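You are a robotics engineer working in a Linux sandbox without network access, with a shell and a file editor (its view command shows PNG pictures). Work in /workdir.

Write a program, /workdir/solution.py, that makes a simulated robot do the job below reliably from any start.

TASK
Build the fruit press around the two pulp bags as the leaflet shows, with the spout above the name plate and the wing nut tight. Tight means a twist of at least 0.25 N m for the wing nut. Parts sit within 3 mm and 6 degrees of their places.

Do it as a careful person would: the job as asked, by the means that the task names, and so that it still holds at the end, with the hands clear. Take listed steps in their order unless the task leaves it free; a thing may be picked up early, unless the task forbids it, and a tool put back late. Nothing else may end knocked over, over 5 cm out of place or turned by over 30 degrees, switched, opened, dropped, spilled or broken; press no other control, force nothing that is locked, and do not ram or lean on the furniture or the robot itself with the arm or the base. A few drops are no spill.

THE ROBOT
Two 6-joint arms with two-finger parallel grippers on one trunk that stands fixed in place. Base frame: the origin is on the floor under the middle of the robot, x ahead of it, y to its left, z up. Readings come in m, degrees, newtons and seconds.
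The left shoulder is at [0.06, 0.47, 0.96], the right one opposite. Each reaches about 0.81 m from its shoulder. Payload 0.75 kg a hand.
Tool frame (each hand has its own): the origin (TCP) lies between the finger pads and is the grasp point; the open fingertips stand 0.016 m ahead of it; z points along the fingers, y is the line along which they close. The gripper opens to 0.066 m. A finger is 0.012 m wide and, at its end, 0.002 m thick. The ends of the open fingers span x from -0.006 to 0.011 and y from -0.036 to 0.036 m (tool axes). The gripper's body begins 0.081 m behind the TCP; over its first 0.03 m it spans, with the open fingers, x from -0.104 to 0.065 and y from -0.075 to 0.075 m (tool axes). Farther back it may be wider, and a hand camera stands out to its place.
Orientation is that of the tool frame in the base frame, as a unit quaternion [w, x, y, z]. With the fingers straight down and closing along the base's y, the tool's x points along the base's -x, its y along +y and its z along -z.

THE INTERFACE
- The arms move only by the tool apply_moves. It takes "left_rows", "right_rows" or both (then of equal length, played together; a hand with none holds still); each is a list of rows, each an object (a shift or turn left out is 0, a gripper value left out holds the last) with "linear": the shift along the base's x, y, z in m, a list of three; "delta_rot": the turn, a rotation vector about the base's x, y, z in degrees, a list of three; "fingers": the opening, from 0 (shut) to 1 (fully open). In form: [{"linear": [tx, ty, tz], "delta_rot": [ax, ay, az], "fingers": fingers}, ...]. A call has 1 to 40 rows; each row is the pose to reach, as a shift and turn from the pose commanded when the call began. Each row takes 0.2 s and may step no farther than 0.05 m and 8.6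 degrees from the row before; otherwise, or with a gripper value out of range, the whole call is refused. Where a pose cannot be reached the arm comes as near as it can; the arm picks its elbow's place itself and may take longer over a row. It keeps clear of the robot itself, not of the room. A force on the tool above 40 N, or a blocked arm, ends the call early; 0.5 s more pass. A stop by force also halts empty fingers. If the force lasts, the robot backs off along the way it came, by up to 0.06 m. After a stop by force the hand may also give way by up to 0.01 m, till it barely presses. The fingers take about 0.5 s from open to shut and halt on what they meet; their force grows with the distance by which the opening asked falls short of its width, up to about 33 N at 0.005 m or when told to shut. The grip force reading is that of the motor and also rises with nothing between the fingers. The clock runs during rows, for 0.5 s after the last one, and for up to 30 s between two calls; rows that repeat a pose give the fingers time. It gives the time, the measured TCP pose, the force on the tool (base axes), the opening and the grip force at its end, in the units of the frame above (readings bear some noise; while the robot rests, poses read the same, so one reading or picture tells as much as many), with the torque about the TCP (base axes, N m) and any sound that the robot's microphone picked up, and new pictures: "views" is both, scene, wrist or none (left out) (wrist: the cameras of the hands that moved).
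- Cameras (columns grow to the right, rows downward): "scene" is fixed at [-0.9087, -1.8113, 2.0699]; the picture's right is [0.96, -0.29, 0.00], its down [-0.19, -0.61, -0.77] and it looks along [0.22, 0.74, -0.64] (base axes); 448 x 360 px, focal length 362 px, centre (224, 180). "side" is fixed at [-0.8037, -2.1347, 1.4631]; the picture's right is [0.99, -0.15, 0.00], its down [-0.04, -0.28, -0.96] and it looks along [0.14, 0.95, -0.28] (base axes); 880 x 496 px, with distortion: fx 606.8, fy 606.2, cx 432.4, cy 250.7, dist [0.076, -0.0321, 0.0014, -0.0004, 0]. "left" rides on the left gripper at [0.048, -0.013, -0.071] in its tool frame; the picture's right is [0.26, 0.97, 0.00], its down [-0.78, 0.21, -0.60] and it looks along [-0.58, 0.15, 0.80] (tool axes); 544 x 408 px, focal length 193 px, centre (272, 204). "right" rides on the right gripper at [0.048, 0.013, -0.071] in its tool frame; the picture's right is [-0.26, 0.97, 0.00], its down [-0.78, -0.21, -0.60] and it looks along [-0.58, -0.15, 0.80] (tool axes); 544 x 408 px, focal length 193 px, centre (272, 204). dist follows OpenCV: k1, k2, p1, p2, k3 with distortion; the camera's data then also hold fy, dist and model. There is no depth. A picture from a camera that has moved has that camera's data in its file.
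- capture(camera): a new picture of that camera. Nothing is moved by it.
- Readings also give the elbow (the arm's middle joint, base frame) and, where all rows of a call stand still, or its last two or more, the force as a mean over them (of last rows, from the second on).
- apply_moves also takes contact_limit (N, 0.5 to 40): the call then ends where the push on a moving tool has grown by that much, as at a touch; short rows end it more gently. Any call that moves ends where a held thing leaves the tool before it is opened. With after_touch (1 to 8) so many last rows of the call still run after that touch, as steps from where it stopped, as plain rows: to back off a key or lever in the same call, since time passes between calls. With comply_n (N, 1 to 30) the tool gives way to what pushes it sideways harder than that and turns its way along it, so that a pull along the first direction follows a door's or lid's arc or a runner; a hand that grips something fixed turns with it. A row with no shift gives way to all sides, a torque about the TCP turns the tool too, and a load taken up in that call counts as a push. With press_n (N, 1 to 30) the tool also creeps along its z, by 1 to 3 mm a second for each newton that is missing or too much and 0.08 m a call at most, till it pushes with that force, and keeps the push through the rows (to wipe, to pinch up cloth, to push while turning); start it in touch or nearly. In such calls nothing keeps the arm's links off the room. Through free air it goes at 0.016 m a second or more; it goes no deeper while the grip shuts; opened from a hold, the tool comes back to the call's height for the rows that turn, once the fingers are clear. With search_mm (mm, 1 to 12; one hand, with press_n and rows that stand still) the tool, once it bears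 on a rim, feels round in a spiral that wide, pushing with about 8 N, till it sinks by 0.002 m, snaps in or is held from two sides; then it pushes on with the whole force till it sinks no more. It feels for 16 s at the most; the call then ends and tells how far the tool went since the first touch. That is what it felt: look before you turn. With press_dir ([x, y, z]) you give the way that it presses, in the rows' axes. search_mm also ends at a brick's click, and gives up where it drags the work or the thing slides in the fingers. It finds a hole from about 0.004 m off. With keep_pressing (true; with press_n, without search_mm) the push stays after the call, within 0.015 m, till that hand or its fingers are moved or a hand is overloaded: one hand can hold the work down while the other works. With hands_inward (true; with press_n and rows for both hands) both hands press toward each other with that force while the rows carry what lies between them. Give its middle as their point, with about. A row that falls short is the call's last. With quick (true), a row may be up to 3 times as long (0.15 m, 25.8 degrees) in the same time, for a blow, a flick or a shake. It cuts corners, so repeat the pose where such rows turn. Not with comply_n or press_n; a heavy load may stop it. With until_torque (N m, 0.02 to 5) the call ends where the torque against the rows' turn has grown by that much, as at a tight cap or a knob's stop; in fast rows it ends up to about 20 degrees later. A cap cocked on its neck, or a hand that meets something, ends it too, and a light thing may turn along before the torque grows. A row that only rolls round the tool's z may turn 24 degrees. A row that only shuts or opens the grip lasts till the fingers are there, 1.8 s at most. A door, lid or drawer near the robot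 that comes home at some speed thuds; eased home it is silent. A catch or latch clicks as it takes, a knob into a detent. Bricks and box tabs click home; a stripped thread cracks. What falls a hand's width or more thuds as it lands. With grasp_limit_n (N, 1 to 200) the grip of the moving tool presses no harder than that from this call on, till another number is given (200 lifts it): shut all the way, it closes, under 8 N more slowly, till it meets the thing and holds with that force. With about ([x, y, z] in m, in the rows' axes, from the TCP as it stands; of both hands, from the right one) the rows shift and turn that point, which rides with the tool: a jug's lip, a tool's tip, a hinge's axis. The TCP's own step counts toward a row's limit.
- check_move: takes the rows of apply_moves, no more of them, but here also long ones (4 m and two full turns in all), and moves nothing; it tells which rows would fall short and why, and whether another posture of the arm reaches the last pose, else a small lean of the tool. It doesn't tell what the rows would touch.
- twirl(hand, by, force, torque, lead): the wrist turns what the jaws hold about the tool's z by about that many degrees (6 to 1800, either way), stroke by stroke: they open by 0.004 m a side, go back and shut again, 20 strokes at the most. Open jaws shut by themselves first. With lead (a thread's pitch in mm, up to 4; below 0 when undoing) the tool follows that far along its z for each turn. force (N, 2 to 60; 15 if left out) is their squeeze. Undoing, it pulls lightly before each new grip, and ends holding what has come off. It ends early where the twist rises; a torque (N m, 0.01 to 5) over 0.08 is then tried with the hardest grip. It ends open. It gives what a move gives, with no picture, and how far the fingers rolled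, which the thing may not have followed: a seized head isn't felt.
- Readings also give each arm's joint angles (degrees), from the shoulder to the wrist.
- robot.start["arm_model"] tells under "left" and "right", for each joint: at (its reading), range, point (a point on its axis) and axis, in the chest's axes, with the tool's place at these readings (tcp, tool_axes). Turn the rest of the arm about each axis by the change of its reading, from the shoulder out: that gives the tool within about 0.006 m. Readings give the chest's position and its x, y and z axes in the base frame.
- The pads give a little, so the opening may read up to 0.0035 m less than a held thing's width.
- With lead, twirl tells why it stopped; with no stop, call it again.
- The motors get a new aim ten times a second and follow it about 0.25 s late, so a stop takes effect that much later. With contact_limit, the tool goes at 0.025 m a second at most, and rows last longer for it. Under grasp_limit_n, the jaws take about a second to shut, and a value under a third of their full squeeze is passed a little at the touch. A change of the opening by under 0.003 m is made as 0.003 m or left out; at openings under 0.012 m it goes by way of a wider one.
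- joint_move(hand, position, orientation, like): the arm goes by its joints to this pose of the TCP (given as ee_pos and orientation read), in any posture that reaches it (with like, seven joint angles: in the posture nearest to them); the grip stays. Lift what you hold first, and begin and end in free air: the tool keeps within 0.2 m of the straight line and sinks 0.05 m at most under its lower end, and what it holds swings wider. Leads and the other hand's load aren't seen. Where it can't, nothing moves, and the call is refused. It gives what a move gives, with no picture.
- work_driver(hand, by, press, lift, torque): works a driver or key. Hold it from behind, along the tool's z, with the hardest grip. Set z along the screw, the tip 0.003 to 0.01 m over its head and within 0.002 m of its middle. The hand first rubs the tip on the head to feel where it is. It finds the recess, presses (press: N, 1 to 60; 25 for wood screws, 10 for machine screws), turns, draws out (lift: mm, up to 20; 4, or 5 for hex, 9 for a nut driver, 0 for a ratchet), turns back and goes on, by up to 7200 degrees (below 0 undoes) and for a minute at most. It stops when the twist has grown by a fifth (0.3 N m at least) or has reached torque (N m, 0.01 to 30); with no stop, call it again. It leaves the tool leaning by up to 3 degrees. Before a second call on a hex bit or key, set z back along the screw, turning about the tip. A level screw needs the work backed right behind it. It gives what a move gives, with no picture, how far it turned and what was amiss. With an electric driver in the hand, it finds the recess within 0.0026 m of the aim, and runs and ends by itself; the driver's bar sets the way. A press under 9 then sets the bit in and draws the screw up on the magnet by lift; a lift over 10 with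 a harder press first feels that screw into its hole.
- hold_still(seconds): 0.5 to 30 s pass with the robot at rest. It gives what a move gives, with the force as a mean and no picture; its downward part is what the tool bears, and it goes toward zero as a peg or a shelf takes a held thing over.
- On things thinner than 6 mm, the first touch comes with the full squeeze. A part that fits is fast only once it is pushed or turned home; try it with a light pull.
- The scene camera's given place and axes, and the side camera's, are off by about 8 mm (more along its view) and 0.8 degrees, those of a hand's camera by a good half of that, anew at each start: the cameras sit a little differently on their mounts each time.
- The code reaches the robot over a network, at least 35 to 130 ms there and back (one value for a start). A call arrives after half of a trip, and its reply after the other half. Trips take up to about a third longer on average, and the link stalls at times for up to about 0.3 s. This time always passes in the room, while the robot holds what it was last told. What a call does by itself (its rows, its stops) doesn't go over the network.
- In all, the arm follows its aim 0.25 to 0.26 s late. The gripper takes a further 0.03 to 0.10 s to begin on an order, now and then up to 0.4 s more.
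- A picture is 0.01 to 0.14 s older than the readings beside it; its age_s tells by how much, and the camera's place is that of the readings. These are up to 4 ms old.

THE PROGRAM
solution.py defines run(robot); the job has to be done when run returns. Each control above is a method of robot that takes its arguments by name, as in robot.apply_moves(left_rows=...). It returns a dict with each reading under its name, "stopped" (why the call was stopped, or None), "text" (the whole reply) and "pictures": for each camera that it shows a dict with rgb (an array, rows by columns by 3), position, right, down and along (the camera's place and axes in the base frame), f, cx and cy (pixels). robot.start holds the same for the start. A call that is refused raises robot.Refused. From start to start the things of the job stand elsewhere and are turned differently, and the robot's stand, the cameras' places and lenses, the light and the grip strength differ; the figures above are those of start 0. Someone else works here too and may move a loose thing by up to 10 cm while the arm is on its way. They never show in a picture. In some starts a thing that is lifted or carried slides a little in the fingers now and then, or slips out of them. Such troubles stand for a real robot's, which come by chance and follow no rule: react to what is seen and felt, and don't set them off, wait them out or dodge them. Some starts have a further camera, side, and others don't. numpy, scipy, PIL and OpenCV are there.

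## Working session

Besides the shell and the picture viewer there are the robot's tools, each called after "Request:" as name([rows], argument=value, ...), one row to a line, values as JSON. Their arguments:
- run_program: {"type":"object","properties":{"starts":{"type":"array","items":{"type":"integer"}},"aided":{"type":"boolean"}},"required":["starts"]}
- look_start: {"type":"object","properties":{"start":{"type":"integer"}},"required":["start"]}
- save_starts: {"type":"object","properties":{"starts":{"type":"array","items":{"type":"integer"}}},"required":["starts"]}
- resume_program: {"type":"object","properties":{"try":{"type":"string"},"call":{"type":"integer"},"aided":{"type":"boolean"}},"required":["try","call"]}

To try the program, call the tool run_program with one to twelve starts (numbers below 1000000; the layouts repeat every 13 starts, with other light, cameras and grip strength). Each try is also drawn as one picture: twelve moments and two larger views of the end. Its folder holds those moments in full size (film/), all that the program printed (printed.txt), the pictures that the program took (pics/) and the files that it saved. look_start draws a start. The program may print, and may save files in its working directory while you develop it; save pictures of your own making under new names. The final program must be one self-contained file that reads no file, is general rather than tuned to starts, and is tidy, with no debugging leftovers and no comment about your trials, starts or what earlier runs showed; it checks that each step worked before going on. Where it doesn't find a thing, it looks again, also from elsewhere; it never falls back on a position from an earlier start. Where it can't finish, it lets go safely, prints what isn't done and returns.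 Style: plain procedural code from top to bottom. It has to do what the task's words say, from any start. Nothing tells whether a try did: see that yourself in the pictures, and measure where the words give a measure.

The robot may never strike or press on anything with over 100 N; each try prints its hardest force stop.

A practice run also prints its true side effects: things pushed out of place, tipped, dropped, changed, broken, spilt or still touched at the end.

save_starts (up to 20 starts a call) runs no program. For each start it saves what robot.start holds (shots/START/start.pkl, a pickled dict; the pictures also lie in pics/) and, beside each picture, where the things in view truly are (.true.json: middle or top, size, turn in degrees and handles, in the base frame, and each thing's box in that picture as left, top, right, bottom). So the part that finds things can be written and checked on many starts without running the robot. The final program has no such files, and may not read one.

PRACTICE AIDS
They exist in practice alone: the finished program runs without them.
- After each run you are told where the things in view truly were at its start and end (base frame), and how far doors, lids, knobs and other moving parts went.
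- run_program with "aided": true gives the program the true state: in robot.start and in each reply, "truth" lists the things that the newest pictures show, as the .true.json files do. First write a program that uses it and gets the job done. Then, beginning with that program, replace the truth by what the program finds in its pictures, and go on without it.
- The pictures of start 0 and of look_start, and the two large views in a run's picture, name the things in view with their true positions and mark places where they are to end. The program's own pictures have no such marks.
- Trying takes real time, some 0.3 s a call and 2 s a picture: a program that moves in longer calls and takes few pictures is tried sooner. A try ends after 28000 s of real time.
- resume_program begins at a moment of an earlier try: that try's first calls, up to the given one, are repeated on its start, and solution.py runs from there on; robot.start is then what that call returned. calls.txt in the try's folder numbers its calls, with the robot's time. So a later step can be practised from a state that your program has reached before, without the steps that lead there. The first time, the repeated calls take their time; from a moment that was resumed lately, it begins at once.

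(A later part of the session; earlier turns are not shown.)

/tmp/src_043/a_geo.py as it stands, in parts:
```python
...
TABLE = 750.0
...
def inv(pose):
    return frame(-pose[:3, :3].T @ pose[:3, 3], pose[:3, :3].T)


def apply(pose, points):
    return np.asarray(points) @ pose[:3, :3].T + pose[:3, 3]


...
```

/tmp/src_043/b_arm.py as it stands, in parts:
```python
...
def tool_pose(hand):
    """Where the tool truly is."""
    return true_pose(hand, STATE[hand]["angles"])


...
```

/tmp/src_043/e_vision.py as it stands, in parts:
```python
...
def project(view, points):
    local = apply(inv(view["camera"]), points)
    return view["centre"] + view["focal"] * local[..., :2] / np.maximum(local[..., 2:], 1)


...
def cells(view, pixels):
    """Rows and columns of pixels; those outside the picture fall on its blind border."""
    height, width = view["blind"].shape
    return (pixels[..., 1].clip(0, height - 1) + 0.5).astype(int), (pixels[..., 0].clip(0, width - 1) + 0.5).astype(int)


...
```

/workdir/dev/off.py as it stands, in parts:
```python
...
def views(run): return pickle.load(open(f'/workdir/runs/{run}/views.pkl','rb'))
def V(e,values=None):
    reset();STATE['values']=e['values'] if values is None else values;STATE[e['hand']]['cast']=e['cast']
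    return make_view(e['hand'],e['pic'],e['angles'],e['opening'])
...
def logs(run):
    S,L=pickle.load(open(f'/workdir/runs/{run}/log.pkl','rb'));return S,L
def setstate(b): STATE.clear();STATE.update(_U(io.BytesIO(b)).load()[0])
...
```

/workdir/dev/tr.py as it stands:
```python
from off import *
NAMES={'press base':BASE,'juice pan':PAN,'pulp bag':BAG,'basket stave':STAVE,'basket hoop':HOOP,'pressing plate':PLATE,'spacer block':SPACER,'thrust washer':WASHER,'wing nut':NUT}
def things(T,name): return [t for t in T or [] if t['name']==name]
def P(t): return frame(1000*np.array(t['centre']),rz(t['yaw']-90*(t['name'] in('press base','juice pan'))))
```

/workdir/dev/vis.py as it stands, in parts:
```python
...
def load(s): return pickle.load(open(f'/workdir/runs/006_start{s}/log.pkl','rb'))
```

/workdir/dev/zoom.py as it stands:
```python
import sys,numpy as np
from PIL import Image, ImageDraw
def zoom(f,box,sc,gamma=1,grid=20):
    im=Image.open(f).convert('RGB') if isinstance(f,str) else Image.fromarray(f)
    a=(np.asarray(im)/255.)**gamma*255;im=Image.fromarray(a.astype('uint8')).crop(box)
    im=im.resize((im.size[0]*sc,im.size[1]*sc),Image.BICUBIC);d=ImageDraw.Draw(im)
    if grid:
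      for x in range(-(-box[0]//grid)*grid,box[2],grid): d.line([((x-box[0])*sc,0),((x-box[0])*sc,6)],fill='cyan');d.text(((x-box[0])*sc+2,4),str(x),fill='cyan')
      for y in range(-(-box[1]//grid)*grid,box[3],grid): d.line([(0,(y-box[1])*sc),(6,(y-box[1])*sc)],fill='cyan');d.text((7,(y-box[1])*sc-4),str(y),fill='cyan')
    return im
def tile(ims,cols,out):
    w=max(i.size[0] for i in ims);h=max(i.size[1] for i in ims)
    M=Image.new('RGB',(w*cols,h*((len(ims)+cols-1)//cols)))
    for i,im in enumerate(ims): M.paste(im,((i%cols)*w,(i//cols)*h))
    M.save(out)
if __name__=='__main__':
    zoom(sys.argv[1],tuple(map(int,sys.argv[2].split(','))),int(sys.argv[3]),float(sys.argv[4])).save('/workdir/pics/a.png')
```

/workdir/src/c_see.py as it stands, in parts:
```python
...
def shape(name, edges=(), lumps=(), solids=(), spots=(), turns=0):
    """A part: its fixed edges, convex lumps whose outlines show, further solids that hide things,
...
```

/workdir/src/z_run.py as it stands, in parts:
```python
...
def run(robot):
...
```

Request:
run_program(starts=[103,104,105,106,107,108,109,110,111,112,113,114])

```text
start 103: the program ran to its end; ended at 2965 s after 1073 calls; force stops 0; side effects: none; picture: runs/044_start103/film.png
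truly, at the start (base frame, m): press base middle [0.486, -0.086, 0.851], turned -98.0 degrees; juice pan middle [0.475, 0.121, 0.763], turned -89.0 degrees; pulp bag middle [0.637, 0.3, 0.781], turned -7.0 degrees; pulp bag middle [0.645, 0.36, 0.781], turned -7.0 degrees; basket stave middle [0.578, -0.234, 0.798], turned -88.0 degrees; basket stave middle [0.58, -0.286, 0.798], turned -88.0 degrees; basket stave middle [0.581, -0.338, 0.798], turned -88.0 degrees; basket stave middle [0.583, -0.39, 0.798], turned -88.0 degrees; basket stave middle [0.634, -0.232, 0.798], turned -88.0 degrees; basket stave middle [0.636, -0.284, 0.798], turned -88.0 degrees; basket stave middle [0.637, -0.336, 0.798], turned -88.0 degrees; basket stave middle [0.639, -0.388, 0.798], turned -88.0 degrees; basket hoop middle [0.466, 0.297, 0.758], turned -110.0 degrees; pressing plate middle [0.552, -0.491, 0.765], turned -106.0 degrees; spacer block middle [0.472, -0.232, 0.759], turned -113.0 degrees; spacer block middle [0.507, -0.349, 0.759], turned -86.0 degrees
truly, at the end (base frame, m): press base middle [0.343, -0.114, 0.851], turned -106.0 degrees; juice pan middle [0.332, -0.111, 0.795], turned -106.0 degrees; pulp bag middle [0.364, -0.12, 0.826], turned -106.0 degrees; pulp bag middle [0.321, -0.11, 0.826], turned -106.0 degrees; basket stave middle [0.319, -0.072, 0.829], turned -151.0 degrees; basket stave middle [0.39, -0.127, 0.829], turned 74.0 degrees; basket stave middle [0.356, -0.067, 0.829], turned 166.0 degrees; basket stave middle [0.385, -0.091, 0.829], turned 119.0 degrees; basket stave middle [0.3, -0.138, 0.829], turned -61.0 degrees; basket stave middle [0.329, -0.161, 0.829], turned -16.0 degrees; basket stave middle [0.296, -0.101, 0.829], turned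 -106.0 degrees; basket stave middle [0.367, -0.157, 0.829], turned 29.0 degrees; basket hoop middle [0.344, -0.116, 0.866], turned -68.0 degrees; pressing plate middle [0.344, -0.114, 0.868], turned -48.0 degrees; spacer block middle [0.344, -0.113, 0.892], turned -101.0 degrees; spacer block middle [0.344, -0.114, 0.91], turned -61.0 degrees
Mishap at the base: stopped in row 6 (right hand): the held thing left the tool.
Mishap at the hoop: stopped in row 9 (left hand): the held thing left the tool.
Mishap at the hoop: the hoop is not where it was.
The wing nut is down on the washer, tightened with 0.51 N m.
The press is built.

start 104: the program ran to its end; ended at 3332 s after 1243 calls; force stops 0; side effects: press washer on the floor; picture: runs/044_start104/film.png
truly, at the start (base frame, m): press base middle [0.547, 0.023, 0.851], turned -88.0 degrees; juice pan middle [0.541, 0.205, 0.763], turned -86.0 degrees; pulp bag middle [0.634, 0.364, 0.781], turned -2.0 degrees; pulp bag middle [0.636, 0.424, 0.781], turned -2.0 degrees; basket stave middle [0.557, -0.141, 0.798], turned -71.0 degrees; basket stave middle [0.574, -0.19, 0.798], turned -71.0 degrees; basket stave middle [0.591, -0.239, 0.798], turned -71.0 degrees; basket stave middle [0.607, -0.288, 0.798], turned -71.0 degrees; basket stave middle [0.611, -0.123, 0.798], turned -71.0 degrees; basket stave middle [0.627, -0.172, 0.798], turned -71.0 degrees; basket stave middle [0.644, -0.221, 0.798], turned -71.0 degrees; basket stave middle [0.66, -0.271, 0.798], turned -71.0 degrees; basket hoop middle [0.46, 0.425, 0.758], turned -72.0 degrees; pressing plate middle [0.496, -0.42, 0.765], turned -75.0 degrees; spacer block middle [0.484, -0.102, 0.759], turned -88.0 degrees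; spacer block middle [0.484, -0.171, 0.759], turned -106.0 degrees
truly, at the end (base frame, m): press base middle [0.334, -0.112, 0.851], turned -101.0 degrees; juice pan middle [0.323, -0.11, 0.795], turned -101.0 degrees; pulp bag middle [0.313, -0.109, 0.826], turned -101.0 degrees; pulp bag middle [0.356, -0.117, 0.826], turned -100.0 degrees; basket stave middle [0.307, -0.072, 0.829], turned -145.0 degrees; basket stave middle [0.382, -0.121, 0.829], turned 79.0 degrees; basket stave middle [0.343, -0.064, 0.829], turned 170.0 degrees; basket stave middle [0.374, -0.085, 0.829], turned 125.0 degrees; basket stave middle [0.293, -0.14, 0.829], turned -56.0 degrees; basket stave middle [0.325, -0.161, 0.829], turned -11.0 degrees; basket stave middle [0.285, -0.104, 0.829], turned -101.0 degrees; basket stave middle [0.362, -0.153, 0.829], turned 35.0 degrees; basket hoop middle [0.333, -0.112, 0.866], turned 113.0 degrees; pressing plate middle [0.334, -0.112, 0.868], turned -24.0 degrees; spacer block middle [0.334, -0.112, 0.892], turned -143.0 degrees; spacer block middle [0.335, -0.112, 0.91], turned -98.0 degrees
Mishap at the pulp bag: the pulp bag does not sit at its place.
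Mishap at the pulp bag: the pulp bag does not sit at its place.
Mishap at the washer: the washer is not where it was.
Mishap at the washer: the washer is not to be found.
Mishap at the washer: the washer is not to be found.
Mishap at the washer: the washer is not to be found.
Mishap at the washer: the washer is not to be found.
Mishap at the washer: the washer is not to be found.
Gave up, as the washer is not to be found. Not done: washer, wing nut, tightening.

start 105: the program ran to its end; ended at 2627 s after 948 calls; force stops 0; side effects: none; picture: runs/044_start105/film.png
truly, at the start (base frame, m): press base middle [0.578, -0.07, 0.851], turned -91.0 degrees; juice pan middle [0.482, 0.125, 0.763], turned -85.0 degrees; pulp bag middle [0.646, 0.23, 0.781], turned -3.0 degrees; pulp bag middle [0.649, 0.29, 0.781], turned -3.0 degrees; basket stave middle [0.583, -0.232, 0.798], turned -91.0 degrees; basket stave middle [0.581, -0.284, 0.798], turned -91.0 degrees; basket stave middle [0.58, -0.336, 0.798], turned -91.0 degrees; basket stave middle [0.579, -0.388, 0.798], turned -91.0 degrees; basket stave middle [0.638, -0.233, 0.798], turned -91.0 degrees; basket stave middle [0.637, -0.285, 0.798], turned -91.0 degrees; basket stave middle [0.636, -0.337, 0.798], turned -91.0 degrees; basket stave middle [0.635, -0.389, 0.798], turned -91.0 degrees; basket hoop middle [0.499, 0.311, 0.758], turned -76.0 degrees; pressing plate middle [0.489, -0.489, 0.765], turned -83.0 degrees; spacer block middle [0.369, -0.181, 0.759], turned -90.0 degrees; spacer block middle [0.465, -0.229, 0.759], turned -84.0 degrees
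truly, at the end (base frame, m): press base middle [0.329, -0.119, 0.851], turned -105.0 degrees; juice pan middle [0.318, -0.116, 0.795], turned -106.0 degrees; pulp bag middle [0.308, -0.114, 0.826], turned -107.0 degrees; pulp bag middle [0.35, -0.125, 0.826], turned -107.0 degrees; basket stave middle [0.305, -0.077, 0.829], turned -151.0 degrees; basket stave middle [0.376, -0.133, 0.829], turned 74.0 degrees; basket stave middle [0.342, -0.073, 0.829], turned 164.0 degrees; basket stave middle [0.371, -0.096, 0.829], turned 119.0 degrees; basket stave middle [0.285, -0.143, 0.829], turned -61.0 degrees; basket stave middle [0.315, -0.167, 0.829], turned -17.0 degrees; basket stave middle [0.281, -0.106, 0.829], turned -106.0 degrees; basket stave middle [0.352, -0.163, 0.829], turned 29.0 degrees; basket hoop middle [0.328, -0.119, 0.866], turned 148.0 degrees; pressing plate middle [0.328, -0.119, 0.868], turned -21.0 degrees; spacer block middle [0.329, -0.118, 0.91], turned -77.0 degrees; spacer block middle [0.329, -0.118, 0.892], turned -48.0 degrees
The wing nut is down on the washer, tightened with 0.53 N m.
The press is built.

start 106: the program ran to its end; ended at 2728 s after 1002 calls; force stops 0; side effects: none; picture: runs/044_start106/film.png
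truly, at the start (base frame, m): press base middle [0.517, -0.158, 0.851], turned -88.0 degrees; juice pan middle [0.503, 0.026, 0.763], turned -85.0 degrees; pulp bag middle [0.661, 0.065, 0.781], turned 2.0 degrees; pulp bag middle [0.66, 0.125, 0.781], turned 2.0 degrees; basket stave middle [0.557, -0.305, 0.798], turned -72.0 degrees; basket stave middle [0.573, -0.354, 0.798], turned -72.0 degrees; basket stave middle [0.589, -0.404, 0.798], turned -72.0 degrees; basket stave middle [0.605, -0.454, 0.798], turned -72.0 degrees; basket stave middle [0.611, -0.288, 0.798], turned -72.0 degrees; basket stave middle [0.626, -0.337, 0.798], turned -72.0 degrees; basket stave middle [0.642, -0.387, 0.798], turned -72.0 degrees; basket stave middle [0.658, -0.437, 0.798], turned -72.0 degrees; basket hoop middle [0.412, 0.208, 0.758], turned -79.0 degrees; pressing plate middle [0.552, -0.591, 0.765], turned -64.0 degrees; spacer block middle [0.459, -0.336, 0.759], turned -87.0 degrees; spacer block middle [0.374, -0.297, 0.759], turned -59.0 degrees
truly, at the end (base frame, m): press base middle [0.321, -0.131, 0.851], turned -101.0 degrees; juice pan middle [0.31, -0.128, 0.795], turned -102.0 degrees; pulp bag middle [0.3, -0.126, 0.826], turned -103.0 degrees; pulp bag middle [0.342, -0.135, 0.826], turned -103.0 degrees; basket stave middle [0.362, -0.103, 0.829], turned 123.0 degrees; basket stave middle [0.331, -0.083, 0.829], turned 169.0 degrees; basket stave middle [0.369, -0.14, 0.829], turned 78.0 degrees; basket stave middle [0.294, -0.09, 0.829], turned -147.0 degrees; basket stave middle [0.348, -0.172, 0.829], turned 33.0 degrees; basket stave middle [0.274, -0.12, 0.829], turned -102.0 degrees; basket stave middle [0.311, -0.178, 0.829], turned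 -12.0 degrees; basket stave middle [0.28, -0.157, 0.829], turned -57.0 degrees; basket hoop middle [0.322, -0.131, 0.866], turned -4.0 degrees; pressing plate middle [0.322, -0.131, 0.868], turned 0.0 degrees; spacer block middle [0.321, -0.131, 0.91], turned -55.0 degrees; spacer block middle [0.322, -0.13, 0.892], turned -24.0 degrees
The wing nut is down on the washer, tightened with 0.48 N m.
The press is built.

start 107: the program ran to its end; ended at 2874 s after 1030 calls; force stops 0; side effects: none; picture: runs/044_start107/film.png
truly, at the start (base frame, m): press base middle [0.561, -0.191, 0.851], turned -86.0 degrees; juice pan middle [0.506, 0.014, 0.763], turned -88.0 degrees; pulp bag middle [0.711, 0.178, 0.781], turned 14.0 degrees; pulp bag middle [0.696, 0.236, 0.781], turned 14.0 degrees; basket stave middle [0.564, -0.336, 0.798], turned -89.0 degrees; basket stave middle [0.565, -0.388, 0.798], turned -89.0 degrees; basket stave middle [0.566, -0.44, 0.798], turned -89.0 degrees; basket stave middle [0.567, -0.492, 0.798], turned -89.0 degrees; basket stave middle [0.62, -0.335, 0.798], turned -89.0 degrees; basket stave middle [0.621, -0.387, 0.798], turned -89.0 degrees; basket stave middle [0.622, -0.439, 0.798], turned -89.0 degrees; basket stave middle [0.623, -0.491, 0.798], turned -89.0 degrees; basket hoop middle [0.419, 0.235, 0.758], turned -88.0 degrees; pressing plate middle [0.537, -0.585, 0.765], turned -79.0 degrees; spacer block middle [0.402, -0.247, 0.759], turned -91.0 degrees; spacer block middle [0.49, -0.349, 0.759], turned -91.0 degrees
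truly, at the end (base frame, m): press base middle [0.327, -0.137, 0.851], turned -107.0 degrees; juice pan middle [0.316, -0.134, 0.795], turned -107.0 degrees; pulp bag middle [0.306, -0.131, 0.826], turned -109.0 degrees; pulp bag middle [0.349, -0.145, 0.826], turned -109.0 degrees; basket stave middle [0.349, -0.181, 0.829], turned 28.0 degrees; basket stave middle [0.304, -0.095, 0.829], turned -152.0 degrees; basket stave middle [0.37, -0.115, 0.829], turned 118.0 degrees; basket stave middle [0.342, -0.091, 0.829], turned 163.0 degrees; basket stave middle [0.372, -0.153, 0.829], turned 73.0 degrees; basket stave middle [0.283, -0.16, 0.829], turned -62.0 degrees; basket stave middle [0.28, -0.124, 0.829], turned -107.0 degrees; basket stave middle [0.313, -0.184, 0.829], turned -17.0 degrees; basket hoop middle [0.325, -0.136, 0.866], turned 149.0 degrees; pressing plate middle [0.327, -0.136, 0.868], turned -28.0 degrees; spacer block middle [0.326, -0.136, 0.892], turned -77.0 degrees; spacer block middle [0.327, -0.136, 0.91], turned -64.0 degrees
Mishap at the pan: the pan is not where it was.
The wing nut is down on the washer, tightened with 0.48 N m.
The press is built.

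start 108: the program ran to its end; ended at 3170 s after 1150 calls; force stops 0; side effects: none; picture: runs/044_start108/film.png
truly, at the start (base frame, m): press base middle [0.542, -0.063, 0.851], turned -80.0 degrees; juice pan middle [0.505, 0.146, 0.763], turned -90.0 degrees; pulp bag middle [0.65, 0.245, 0.781], turned 0.0 degrees; pulp bag middle [0.65, 0.305, 0.781], turned 0.0 degrees; basket stave middle [0.557, -0.22, 0.798], turned -87.0 degrees; basket stave middle [0.56, -0.272, 0.798], turned -87.0 degrees; basket stave middle [0.563, -0.324, 0.798], turned -87.0 degrees; basket stave middle [0.566, -0.376, 0.798], turned -87.0 degrees; basket stave middle [0.613, -0.217, 0.798], turned -87.0 degrees; basket stave middle [0.616, -0.269, 0.798], turned -87.0 degrees; basket stave middle [0.619, -0.321, 0.798], turned -87.0 degrees; basket stave middle [0.622, -0.373, 0.798], turned -87.0 degrees; basket hoop middle [0.515, 0.334, 0.758], turned -87.0 degrees; pressing plate middle [0.603, -0.534, 0.765], turned -56.0 degrees; spacer block middle [0.473, -0.211, 0.759], turned -102.0 degrees; spacer block middle [0.455, -0.322, 0.759], turned -70.0 degrees
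truly, at the end (base frame, m): press base middle [0.346, -0.113, 0.851], turned -99.0 degrees; juice pan middle [0.334, -0.112, 0.795], turned -99.0 degrees; pulp bag middle [0.323, -0.109, 0.826], turned -100.0 degrees; pulp bag middle [0.367, -0.116, 0.826], turned -100.0 degrees; basket stave middle [0.316, -0.075, 0.829], turned -143.0 degrees; basket stave middle [0.394, -0.121, 0.829], turned 81.0 degrees; basket stave middle [0.353, -0.066, 0.829], turned 171.0 degrees; basket stave middle [0.385, -0.085, 0.829], turned 126.0 degrees; basket stave middle [0.305, -0.143, 0.829], turned -54.0 degrees; basket stave middle [0.338, -0.162, 0.829], turned -9.0 degrees; basket stave middle [0.297, -0.106, 0.829], turned -98.0 degrees; basket stave middle [0.375, -0.153, 0.829], turned 36.0 degrees; basket hoop middle [0.345, -0.114, 0.866], turned -98.0 degrees; pressing plate middle [0.346, -0.113, 0.868], turned 14.0 degrees; spacer block middle [0.346, -0.114, 0.892], turned -82.0 degrees; spacer block middle [0.347, -0.113, 0.91], turned -34.0 degrees
Mishap at the stave: the stave has slid in the fingers.
The wing nut is down on the washer, tightened with 0.46 N m.
The press is built.

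start 109: the program ran to its end; ended at 2940 s after 1056 calls; force stops 0; side effects: none; picture: runs/044_start109/film.png
truly, at the start (base frame, m): press base middle [0.523, -0.067, 0.851], turned -84.0 degrees; juice pan middle [0.545, 0.111, 0.763], turned -90.0 degrees; pulp bag middle [0.648, 0.262, 0.781], turned 6.0 degrees; pulp bag middle [0.642, 0.321, 0.781], turned 6.0 degrees; basket stave middle [0.591, -0.237, 0.798], turned -97.0 degrees; basket stave middle [0.585, -0.288, 0.798], turned -97.0 degrees; basket stave middle [0.578, -0.34, 0.798], turned -97.0 degrees; basket stave middle [0.572, -0.392, 0.798], turned -97.0 degrees; basket stave middle [0.647, -0.244, 0.798], turned -97.0 degrees; basket stave middle [0.64, -0.295, 0.798], turned -97.0 degrees; basket stave middle [0.634, -0.347, 0.798], turned -97.0 degrees; basket stave middle [0.628, -0.398, 0.798], turned -97.0 degrees; basket hoop middle [0.48, 0.294, 0.758], turned -67.0 degrees; pressing plate middle [0.532, -0.521, 0.765], turned -66.0 degrees; spacer block middle [0.384, -0.112, 0.759], turned -69.0 degrees; spacer block middle [0.38, -0.203, 0.759], turned -86.0 degrees
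truly, at the end (base frame, m): press base middle [0.331, -0.114, 0.851], turned -105.0 degrees; juice pan middle [0.32, -0.111, 0.795], turned -105.0 degrees; pulp bag middle [0.31, -0.109, 0.826], turned -106.0 degrees; pulp bag middle [0.354, -0.119, 0.826], turned -105.0 degrees; basket stave middle [0.356, -0.156, 0.829], turned 31.0 degrees; basket stave middle [0.379, -0.127, 0.829], turned 76.0 degrees; basket stave middle [0.344, -0.066, 0.829], turned 166.0 degrees; basket stave middle [0.373, -0.09, 0.829], turned 120.0 degrees; basket stave middle [0.289, -0.138, 0.829], turned -59.0 degrees; basket stave middle [0.319, -0.162, 0.829], turned -14.0 degrees; basket stave middle [0.284, -0.102, 0.829], turned -105.0 degrees; basket stave middle [0.307, -0.072, 0.829], turned -149.0 degrees; basket hoop middle [0.331, -0.114, 0.866], turned -68.0 degrees; pressing plate middle [0.332, -0.114, 0.868], turned -5.0 degrees; spacer block middle [0.332, -0.113, 0.91], turned -59.0 degrees; spacer block middle [0.332, -0.113, 0.892], turned -87.0 degrees
The wing nut is down on the washer, tightened with 0.50 N m.
The press is built.

start 110: the program ran to its end; ended at 3096 s after 1129 calls; force stops 0; side effects: none; picture: runs/044_start110/film.png
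truly, at the start (base frame, m): press base middle [0.561, -0.081, 0.851], turned -86.0 degrees; juice pan middle [0.504, 0.111, 0.763], turned -95.0 degrees; pulp bag middle [0.675, 0.288, 0.781], turned 24.0 degrees; pulp bag middle [0.65, 0.343, 0.781], turned 24.0 degrees; basket stave middle [0.572, -0.244, 0.798], turned -81.0 degrees; basket stave middle [0.58, -0.295, 0.798], turned -81.0 degrees; basket stave middle [0.588, -0.347, 0.798], turned -81.0 degrees; basket stave middle [0.596, -0.398, 0.798], turned -81.0 degrees; basket stave middle [0.627, -0.235, 0.798], turned -81.0 degrees; basket stave middle [0.635, -0.287, 0.798], turned -81.0 degrees; basket stave middle [0.643, -0.338, 0.798], turned -81.0 degrees; basket stave middle [0.651, -0.389, 0.798], turned -81.0 degrees; basket hoop middle [0.451, 0.297, 0.758], turned -125.0 degrees; pressing plate middle [0.533, -0.512, 0.765], turned -91.0 degrees; spacer block middle [0.383, -0.173, 0.759], turned -91.0 degrees; spacer block middle [0.454, -0.291, 0.759], turned -93.0 degrees
truly, at the end (base frame, m): press base middle [0.333, -0.127, 0.851], turned -105.0 degrees; juice pan middle [0.322, -0.124, 0.795], turned -104.0 degrees; pulp bag middle [0.31, -0.12, 0.826], turned -106.0 degrees; pulp bag middle [0.353, -0.13, 0.826], turned -106.0 degrees; basket stave middle [0.308, -0.085, 0.829], turned -149.0 degrees; basket stave middle [0.38, -0.138, 0.829], turned 75.0 degrees; basket stave middle [0.346, -0.079, 0.829], turned 166.0 degrees; basket stave middle [0.375, -0.102, 0.829], turned 121.0 degrees; basket stave middle [0.29, -0.151, 0.829], turned -59.0 degrees; basket stave middle [0.321, -0.174, 0.829], turned -15.0 degrees; basket stave middle [0.285, -0.114, 0.829], turned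 -105.0 degrees; basket stave middle [0.358, -0.169, 0.829], turned 31.0 degrees; basket hoop middle [0.333, -0.127, 0.866], turned -67.0 degrees; pressing plate middle [0.334, -0.127, 0.868], turned -46.0 degrees; spacer block middle [0.334, -0.126, 0.892], turned -93.0 degrees; spacer block middle [0.333, -0.126, 0.91], turned -70.0 degrees
Mishap at the stave: the stave has slid in the fingers.
The wing nut is down on the washer, tightened with 0.51 N m.
The press is built.

start 111: the program ran to its end; ended at 2650 s after 972 calls; force stops 0; side effects: none; picture: runs/044_start111/film.png
truly, at the start (base frame, m): press base middle [0.499, -0.091, 0.851], turned -88.0 degrees; juice pan middle [0.478, 0.117, 0.763], turned -113.0 degrees; pulp bag middle [0.654, 0.278, 0.781], turned 12.0 degrees; pulp bag middle [0.642, 0.336, 0.781], turned 12.0 degrees; basket stave middle [0.588, -0.23, 0.798], turned -79.0 degrees; basket stave middle [0.598, -0.281, 0.798], turned -79.0 degrees; basket stave middle [0.608, -0.332, 0.798], turned -79.0 degrees; basket stave middle [0.618, -0.383, 0.798], turned -79.0 degrees; basket stave middle [0.643, -0.219, 0.798], turned -79.0 degrees; basket stave middle [0.653, -0.27, 0.798], turned -79.0 degrees; basket stave middle [0.663, -0.321, 0.798], turned -79.0 degrees; basket stave middle [0.673, -0.372, 0.798], turned -79.0 degrees; basket hoop middle [0.48, 0.322, 0.758], turned -92.0 degrees; pressing plate middle [0.596, -0.482, 0.765], turned -87.0 degrees; spacer block middle [0.433, -0.218, 0.759], turned -83.0 degrees; spacer block middle [0.442, -0.331, 0.759], turned -101.0 degrees
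truly, at the end (base frame, m): press base middle [0.333, -0.114, 0.851], turned -104.0 degrees; juice pan middle [0.323, -0.11, 0.795], turned -105.0 degrees; pulp bag middle [0.311, -0.107, 0.826], turned -105.0 degrees; pulp bag middle [0.355, -0.118, 0.826], turned -106.0 degrees; basket stave middle [0.309, -0.071, 0.829], turned -149.0 degrees; basket stave middle [0.381, -0.126, 0.829], turned 75.0 degrees; basket stave middle [0.376, -0.088, 0.829], turned 120.0 degrees; basket stave middle [0.347, -0.066, 0.829], turned 166.0 degrees; basket stave middle [0.292, -0.138, 0.829], turned -59.0 degrees; basket stave middle [0.322, -0.16, 0.829], turned -15.0 degrees; basket stave middle [0.359, -0.155, 0.829], turned 30.0 degrees; basket stave middle [0.287, -0.101, 0.829], turned -105.0 degrees; basket hoop middle [0.335, -0.114, 0.866], turned 144.0 degrees; pressing plate middle [0.334, -0.113, 0.868], turned -36.0 degrees; spacer block middle [0.334, -0.113, 0.892], turned -98.0 degrees; spacer block middle [0.334, -0.113, 0.91], turned -69.0 degrees
The wing nut is down on the washer, tightened with 0.46 N m.
The press is built.

start 112: the program ran to its end; ended at 2823 s after 1014 calls; force stops 0; side effects: none; picture: runs/044_start112/film.png
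truly, at the start (base frame, m): press base middle [0.498, -0.068, 0.851], turned -72.0 degrees; juice pan middle [0.528, 0.125, 0.763], turned -90.0 degrees; pulp bag middle [0.639, 0.257, 0.781], turned 1.0 degrees; pulp bag middle [0.638, 0.317, 0.781], turned 1.0 degrees; basket stave middle [0.575, -0.22, 0.798], turned -85.0 degrees; basket stave middle [0.579, -0.272, 0.798], turned -85.0 degrees; basket stave middle [0.584, -0.324, 0.798], turned -85.0 degrees; basket stave middle [0.588, -0.376, 0.798], turned -85.0 degrees; basket stave middle [0.631, -0.216, 0.798], turned -85.0 degrees; basket stave middle [0.635, -0.267, 0.798], turned -85.0 degrees; basket stave middle [0.639, -0.319, 0.798], turned -85.0 degrees; basket stave middle [0.644, -0.371, 0.798], turned -85.0 degrees; basket hoop middle [0.489, 0.331, 0.758], turned -55.0 degrees; pressing plate middle [0.526, -0.523, 0.765], turned -87.0 degrees; spacer block middle [0.455, -0.228, 0.759], turned -83.0 degrees; spacer block middle [0.488, -0.319, 0.759], turned -84.0 degrees
truly, at the end (base frame, m): press base middle [0.338, -0.122, 0.851], turned -98.0 degrees; juice pan middle [0.327, -0.121, 0.795], turned -99.0 degrees; pulp bag middle [0.316, -0.119, 0.826], turned -100.0 degrees; pulp bag middle [0.358, -0.126, 0.826], turned -100.0 degrees; basket stave middle [0.31, -0.083, 0.829], turned -144.0 degrees; basket stave middle [0.386, -0.13, 0.829], turned 81.0 degrees; basket stave middle [0.345, -0.074, 0.829], turned 171.0 degrees; basket stave middle [0.378, -0.094, 0.829], turned 126.0 degrees; basket stave middle [0.299, -0.152, 0.829], turned -54.0 degrees; basket stave middle [0.331, -0.171, 0.829], turned -10.0 degrees; basket stave middle [0.291, -0.114, 0.829], turned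 -99.0 degrees; basket stave middle [0.367, -0.162, 0.829], turned 37.0 degrees; basket hoop middle [0.339, -0.124, 0.866], turned 175.0 degrees; pressing plate middle [0.338, -0.122, 0.868], turned -20.0 degrees; spacer block middle [0.339, -0.122, 0.892], turned -73.0 degrees; spacer block middle [0.338, -0.123, 0.91], turned -48.0 degrees
Mishap at the base: the spacer is not where it was.
The wing nut is down on the washer, tightened with 0.47 N m.
The press is built.

start 113: the program ran to its end; ended at 3058 s after 1130 calls; force stops 0; side effects: none; picture: runs/044_start113/film.png
truly, at the start (base frame, m): press base middle [0.554, -0.056, 0.851], turned -85.0 degrees; juice pan middle [0.477, 0.144, 0.763], turned -93.0 degrees; pulp bag middle [0.637, 0.293, 0.781], turned -5.0 degrees; pulp bag middle [0.642, 0.353, 0.781], turned -5.0 degrees; basket stave middle [0.567, -0.237, 0.798], turned -70.0 degrees; basket stave middle [0.585, -0.285, 0.798], turned -70.0 degrees; basket stave middle [0.603, -0.334, 0.798], turned -70.0 degrees; basket stave middle [0.621, -0.383, 0.798], turned -70.0 degrees; basket stave middle [0.619, -0.217, 0.798], turned -70.0 degrees; basket stave middle [0.637, -0.266, 0.798], turned -70.0 degrees; basket stave middle [0.656, -0.314, 0.798], turned -70.0 degrees; basket stave middle [0.674, -0.363, 0.798], turned -70.0 degrees; basket hoop middle [0.461, 0.318, 0.758], turned -108.0 degrees; pressing plate middle [0.683, -0.487, 0.765], turned -108.0 degrees; spacer block middle [0.486, -0.192, 0.759], turned -118.0 degrees; spacer block middle [0.39, -0.223, 0.759], turned -56.0 degrees
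truly, at the end (base frame, m): press base middle [0.328, -0.117, 0.851], turned -106.0 degrees; juice pan middle [0.318, -0.114, 0.795], turned -105.0 degrees; pulp bag middle [0.35, -0.124, 0.826], turned -106.0 degrees; pulp bag middle [0.306, -0.111, 0.826], turned -107.0 degrees; basket stave middle [0.342, -0.071, 0.829], turned 165.0 degrees; basket stave middle [0.371, -0.093, 0.829], turned 121.0 degrees; basket stave middle [0.376, -0.13, 0.829], turned 75.0 degrees; basket stave middle [0.305, -0.075, 0.829], turned -150.0 degrees; basket stave middle [0.281, -0.104, 0.829], turned -105.0 degrees; basket stave middle [0.353, -0.16, 0.829], turned 29.0 degrees; basket stave middle [0.316, -0.165, 0.829], turned -15.0 degrees; basket stave middle [0.286, -0.141, 0.829], turned -60.0 degrees; basket hoop middle [0.329, -0.117, 0.866], turned -67.0 degrees; pressing plate middle [0.329, -0.117, 0.868], turned -64.0 degrees; spacer block middle [0.329, -0.116, 0.91], turned -171.0 degrees; spacer block middle [0.329, -0.116, 0.892], turned -31.0 degrees
Mishap at the pressing plate: the pressing plate is not where it was.
Mishap at the pressing plate: stopped in row 10 (right hand): the held thing left the tool.
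The wing nut is down on the washer, tightened with 0.47 N m.
The press is built.

start 114: the program ran to its end; ended at 2969 s after 1078 calls; force stops 0; side effects: none; picture: runs/044_start114/film.png
truly, at the start (base frame, m): press base middle [0.482, -0.058, 0.851], turned -80.0 degrees; juice pan middle [0.528, 0.125, 0.763], turned -90.0 degrees; pulp bag middle [0.65, 0.254, 0.781], turned 4.0 degrees; pulp bag middle [0.645, 0.314, 0.781], turned 4.0 degrees; basket stave middle [0.571, -0.228, 0.798], turned -97.0 degrees; basket stave middle [0.564, -0.279, 0.798], turned -97.0 degrees; basket stave middle [0.558, -0.331, 0.798], turned -97.0 degrees; basket stave middle [0.552, -0.383, 0.798], turned -97.0 degrees; basket stave middle [0.626, -0.235, 0.798], turned -97.0 degrees; basket stave middle [0.62, -0.286, 0.798], turned -97.0 degrees; basket stave middle [0.614, -0.338, 0.798], turned -97.0 degrees; basket stave middle [0.607, -0.389, 0.798], turned -97.0 degrees; basket hoop middle [0.476, 0.33, 0.758], turned -114.0 degrees; pressing plate middle [0.66, -0.49, 0.765], turned -97.0 degrees; spacer block middle [0.475, -0.229, 0.759], turned -113.0 degrees; spacer block middle [0.4, -0.3, 0.759], turned -92.0 degrees
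truly, at the end (base frame, m): press base middle [0.331, -0.117, 0.851], turned -104.0 degrees; juice pan middle [0.321, -0.114, 0.795], turned -104.0 degrees; pulp bag middle [0.309, -0.11, 0.826], turned -105.0 degrees; pulp bag middle [0.353, -0.124, 0.826], turned -106.0 degrees; basket stave middle [0.357, -0.159, 0.829], turned 31.0 degrees; basket stave middle [0.379, -0.129, 0.829], turned 76.0 degrees; basket stave middle [0.344, -0.069, 0.829], turned 166.0 degrees; basket stave middle [0.374, -0.092, 0.829], turned 121.0 degrees; basket stave middle [0.289, -0.142, 0.829], turned -59.0 degrees; basket stave middle [0.319, -0.165, 0.829], turned -14.0 degrees; basket stave middle [0.284, -0.105, 0.829], turned -104.0 degrees; basket stave middle [0.307, -0.075, 0.829], turned -149.0 degrees; basket hoop middle [0.332, -0.116, 0.866], turned 111.0 degrees; pressing plate middle [0.332, -0.117, 0.868], turned -52.0 degrees; spacer block middle [0.331, -0.116, 0.892], turned -68.0 degrees; spacer block middle [0.331, -0.116, 0.91], turned -62.0 degrees
The wing nut is down on the washer, tightened with 0.45 N m.
The press is built.
```

```bash
cd /workdir; cat dev/r10.py; grep -n -i "washer" runs/043_start91/notes.txt | cut -c1-170 | head -20; ls runs/044_start104 runs/044_start104/pics | head -20; ls runs/044_start104/pics | wc -l; grep -n -i "thud\|heard\|stopped" runs/044_start104/calls.txt | cut -c1-200 | head; head -3 runs/044_start104/calls.txt | cut -c1-300
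```

```text
"""r10.py run name a b: true track of a thing (nearest to the hand) in the world, against the belief"""
from tr import *
np.set_printoptions(precision=0)
run,name=sys.argv[1:3];S,L=logs(run);last=None
for n in range(int(sys.argv[3]),int(sys.argv[4])+1):
    r=L[n];h=r['hand'];setstate(S[n]);T=things(r.get('truth'),name)
    if not T: continue
    t=min(T,key=lambda t:size(P(t)[:3,3]-tool_pose(h)[:3,3]))
    X=P(t);s=f"{X[:3,3]} yaw {yaw(X):.0f} tilt {t['tilt']}"
    ld=STATE[h]['load']
    if ld: Y=tool_pose(h)@ld[1];G=inv(ld[1]);s+=f" | {middle(ld[0],Y)} {tilt(Y):.0f} tip {apply(G,TIP)} lean {180-tilt(G):.0f}"
    w=[w for w in r['who'] if w not in('send','_look0','move','_move0','shake','fingers')]
    if s!=last and w[-1] not in('travel','settle','rise'): print(n,w[-1][:9],s.replace('  ',' ').replace('  ',' ').replace('. ',' '),f"op {STATE[h]['opening']:.0f}");last=s
18:[71 v24] sight_loose washer 0.48 0.55 [-0.4  0.8 -0.3  0.   0.  -0. ]
19:[71 v24] sight_loose washer 0.59 0.67 [ 0.  -0.5 -4.6 -9.1 -0.2  0. ]
20:[71 v24] sight_loose washer 0.49 0.55 [ 0.   0.  -0.2  0.   0.  -0. ]
21:[71 v24] sight_loose washer 0.59 0.67 [ 0.5 -1.3 -4.5 -8.9 -0.2  0. ]
34:[122 v31] sight_loose washer 0.55 0.59 [ 0.2 -0.6  0.5  0.  -0.   0. ]
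35:[122 v31] sight_loose washer 0.59 0.63 [ 0.5 -0.5  0.7  1.2 -2.5 -0. ]
36:[129 v32] sight_load washer 0.36 0.47 [ 1.2  0.8 -0.2 -0.6  0.5  0. ]
37:[129 v32] sight_load washer 0.36 0.48 [ 1.3  0.9 -0.5 -0.8  0.7  0. ]
38:[134 v33] sight_load washer 0.36 0.48 [ 0.  -0.  -0.1  0.   0.  -0. ]
39:[134 v33] sight_load washer 0.37 0.48 [ 0.1 -0.1 -0.2 -0.1 -0.2 -0. ]
211:[647 v103] STEP 7 washer 1785.30
212:[651 v104] sight_loose washer 0.06 0.11 [ 5.6 -3.5  0.4  0.   0.  -0. ]
213:[651 v104] sight_loose washer 0.09 0.15 [ 8.6 -2.1  8.5 -1.  -1.  -0. ]
214:[651 v104] MISHAP the washer is not where it was
216:[691 v120] MISHAP the washer is not to be found
218:[730 v137] MISHAP the washer is not to be found
220:[767 v153] MISHAP the washer is not to be found
222:[804 v169] MISHAP the washer is not to be found
224:[841 v185] MISHAP the washer is not to be found
runs/044_start104:
calls.txt
film
film.png
pics
printed.txt
solution.py

runs/044_start104/pics:
000_left.json
000_left.png
000_right.json
000_right.png
000_scene.json
000_scene.png
000_side.json
000_side.png
004_left.json
004_left.png
007_left.json
536
1 4.0 s apply_moves
2 8.0 s apply_moves
3 8.8 s apply_moves
```

View /workdir/runs/044_start104/film.png

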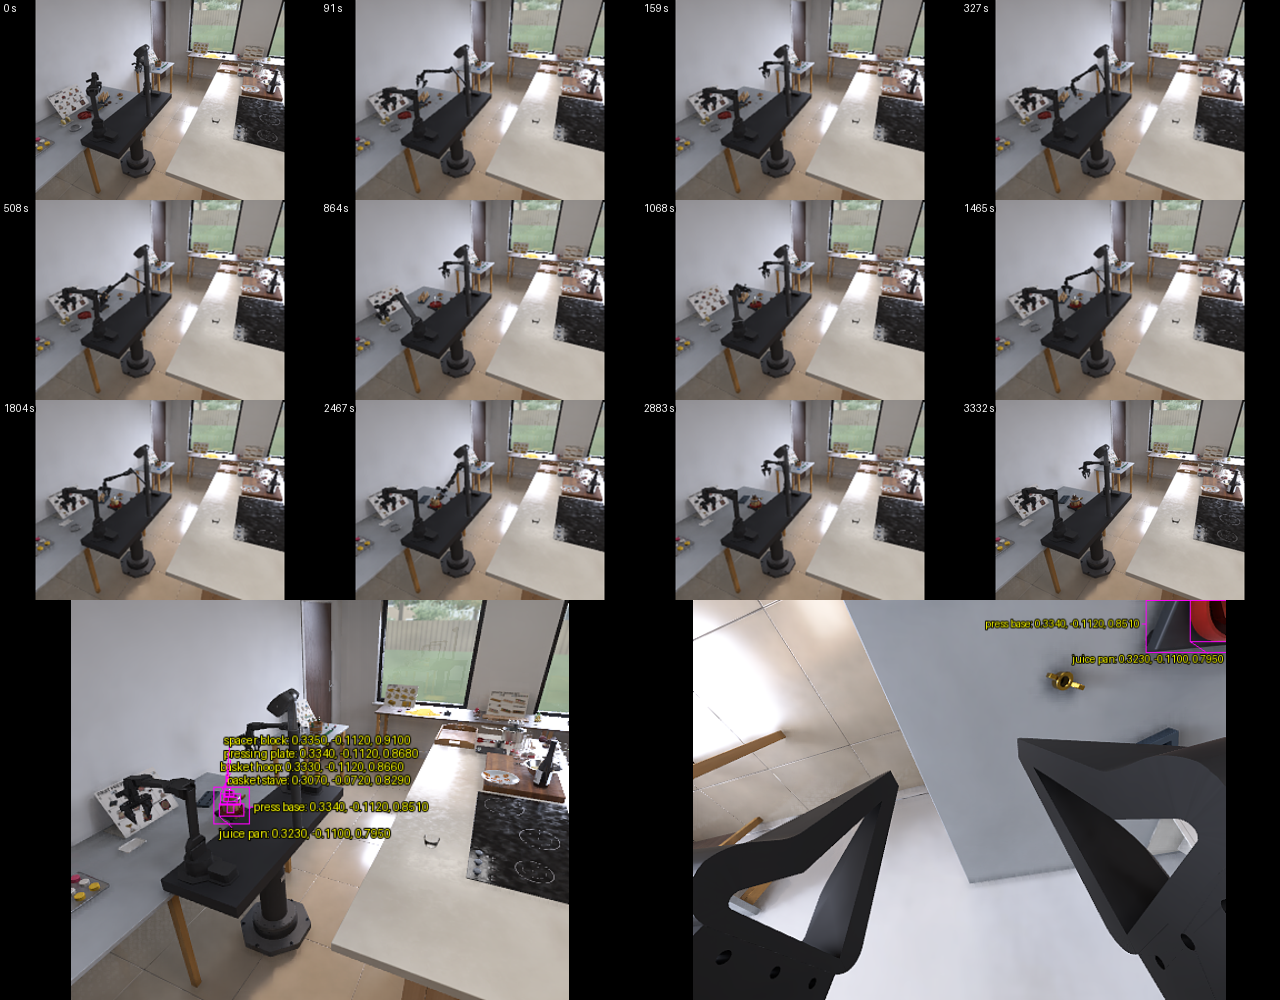

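```bash
cd /workdir/dev; cat off.py tr.py | cut -c1-220; python - <<'E'
from tr import *
S,L=logs('043_start91')
for n in range(128,140):
    setstate(S[n]); print(n,L[n]['who'][-3:],tool_pose('right')[:3,3].round())
E
```

```text
"""offline harness: loads the program's source into this namespace"""
import glob,pickle,sys,time
for _f in sorted(glob.glob('/workdir/src/[a-y]_*.py')): exec(compile(open(_f).read(),_f,'exec'))
from zoom import zoom,tile
np.set_printoptions(precision=2,suppress=True,linewidth=170)
def reset(): STATE.clear();STATE.update(values=np.zeros(30),left={},right={},sightings=[],marks={},misfit=0.0,loose=[],built=[],press=frame())
def draw(view,items,box=None,sc=3,gamma=.8,out=None):
    from PIL import ImageDraw
    pts=[seen_edges(view,*it)[1] for it in items];U=np.vstack(pts+[np.zeros((0,2))])
    if box is None: box=(max(0,int(U[:,0].min())-14),max(0,int(U[:,1].min())-14),min(544,int(U[:,0].max())+14),min(408,int(U[:,1].max())+14)) if len(U) else (0,0,544,408)
    if out: sc=max(1,int(min(out[0]/(box[2]-box[0]),out[1]/(box[3]-box[1]))))
    im=zoom(view['image'].astype(np.uint8),box,sc,gamma,40);d=ImageDraw.Draw(im)
    for P,col in zip(pts,['lime','cyan','yellow','magenta','white','blue']*9):
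        for x,y in (P+.5-box[:2])*sc: d.rectangle([x-(sc>1),y-(sc>1),x,y],fill=col)
    return im
def views(run): return pickle.load(open(f'/workdir/runs/{run}/views.pkl','rb'))
def V(e,values=None):
    reset();STATE['values']=e['values'] if values is None else values;STATE[e['hand']]['cast']=e['cast']
    return make_view(e['hand'],e['pic'],e['angles'],e['opening'])
def part_named(n): return next(p for p in globals().values() if isinstance(p,dict) and p.get('name')==n and 'lumps' in p)
import io
class _U(pickle.Unpickler):
    def persistent_load(self,n): return part_named(n)
def logs(run):
    S,L=pickle.load(open(f'/workdir/runs/{run}/log.pkl','rb'));return S,L
def setstate(b): STATE.clear();STATE.update(_U(io.BytesIO(b)).load()[0])
def note(*a): print(*a)
from off import *
NAMES={'press base':BASE,'juice pan':PAN,'pulp bag':BAG,'basket stave':STAVE,'basket hoop':HOOP,'pressing plate':PLATE,'spacer block':SPACER,'thrust washer':WASHER,'wing nut':NUT}
def things(T,name): return [t for t in T or [] if t['name']==name]
def P(t): return frame(1000*np.array(t['centre']),rz(t['yaw']-90*(t['name'] in('press base','juice pan'))))
128 ['move', 'move', 'send'] [ 394. -197.  807.]
129 ['pick_up', 'look', 'look'] [ 394. -197.  807.]
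130 ['move', 'move', 'send'] [ 395. -197.  874.]
131 ['move', 'move', 'send'] [ 444. -535.  873.]
132 ['move', 'move', 'send'] [ 452. -592.  873.]
133 ['move', 'move', 'send'] [ 450. -590.  788.]
134 ['put_down', 'look', 'look'] [ 450. -590.  788.]
135 ['move', 'move', 'send'] [ 451. -592.  770.]
136 ['sink', 'shake', 'send'] [ 452. -591.  770.]
137 ['let_go', 'fingers', 'send'] [ 452. -591.  770.]
138 ['move', 'move', 'send'] [ 453. -591.  807.]
139 ['move', 'move', 'send'] [ 452. -591.  897.]
```

```bash
cd /workdir; ls shots | head -30 | tr '\n' ' '; ls runs | tr '\n' ' '; python - <<'E'
import json,glob
for s in range(13):
    names=set()
    for f in glob.glob(f'/workdir/shots/{s}/pics/*.true.json'):
        d=json.load(open(f));d=d if isinstance(d,list) else next(v for v in d.values() if isinstance(v,list))
        names|={t['name'] for t in d}
    print(s,sorted(names-{'press base','juice pan','pulp bag','basket stave','basket hoop','pressing plate','spacer block'}))
E
```

```text
0 1 10 11 12 2 3 4 5 6 7 8 9 036_start42 036_start43 036_start44 036_start45 036_start46 036_start47 036_start48 036_start49 036_start50 036_start51 036_start52 036_start54 037_start55 037_start56 037_start57 038_start45 038_start46 038_start47 038_start49 038_start51 038_start58 038_start59 038_start60 038_start61 038_start62 038_start63 038_start64 039_start65 039_start66 039_start67 039_start68 039_start69 039_start70 039_start71 039_start72 039_start73 039_start74 039_start76 039_start77 040_start77 041_start77 042_start78 042_start79 042_start80 042_start81 042_start82 042_start83 042_start84 042_start85 042_start87 042_start88 042_start89 042_start90 043_start102 043_start91 043_start96 043_start98 044_start103 044_start104 044_start105 044_start106 044_start107 044_start108 044_start109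 044_start110 044_start111 044_start112 044_start113 044_start114 0 []
1 []
2 []
3 []
4 []
5 []
6 []
7 []
8 []
9 []
10 []
11 []
12 []
```

```bash
cd /workdir/dev; cat > mos.py <<'E'
from off import *
from PIL import Image,ImageDraw
def mosaic(run,sc=4):
    E=views(run);vals=E[-1]['values']
    xs=np.arange(900,100,-sc);ys=np.arange(800,-900,-sc)
    G=np.dstack([*np.meshgrid(xs,ys,indexing='ij'),np.full((len(xs),len(ys)),TABLE)])
    best=np.zeros(G.shape[:2]);out=np.zeros(G.shape,np.uint8)
    for e in E[:32]:
        if e['who'] not in('view_from_above','calibrate'): continue
        v=V(e,vals);at=cells(v,project(v,G));loc=apply(inv(v['camera']),G)
        w=(~v['blind'][at])*(loc[...,2]>30)/np.linalg.norm(loc,axis=2)
        m=w>best;out[m]=v['image'][at][m];best[m]=w[m]
    im=Image.fromarray(out);d=ImageDraw.Draw(im)
    f=lambda x,y:((800-y)/sc,(900-x)/sc)
    d.rectangle([f(450,-320),f(270,-590)],outline='red');d.rectangle([f(450,310),f(270,100)],outline='red');d.text((2,2),run+' L%d'%(int(run.split('start')[1])%13),fill='yellow')
    return im
if __name__=='__main__':
    ims=[mosaic(r) for r in sys.argv[1:]];W,H=ims[0].size;o=Image.new('RGB',(3*W,H*((len(ims)+2)//3)))
    for k,im in enumerate(ims): o.paste(im,(k%3*W,k//3*H))
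    o.save('/workdir/pics/a.png')
E
python mos.py 043_start91 039_start65 042_start78 042_start79 042_start80 042_start81 042_start82 042_start83 042_start84 042_start85 039_start73 042_start87 042_start88 042_start89 042_start90 && echo ok
```

```text
ok
```

View /workdir/pics/a.png

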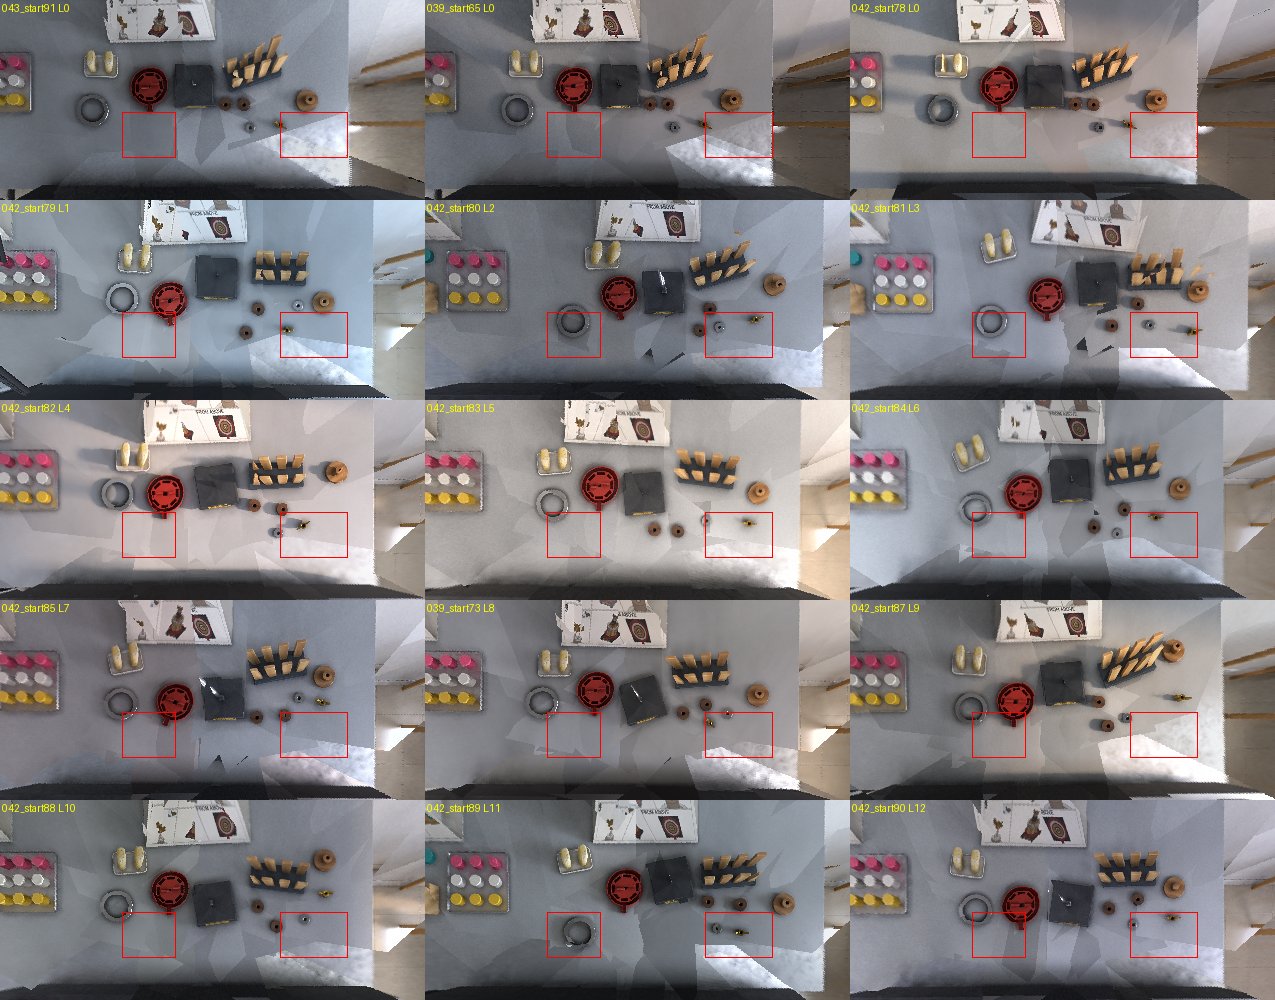

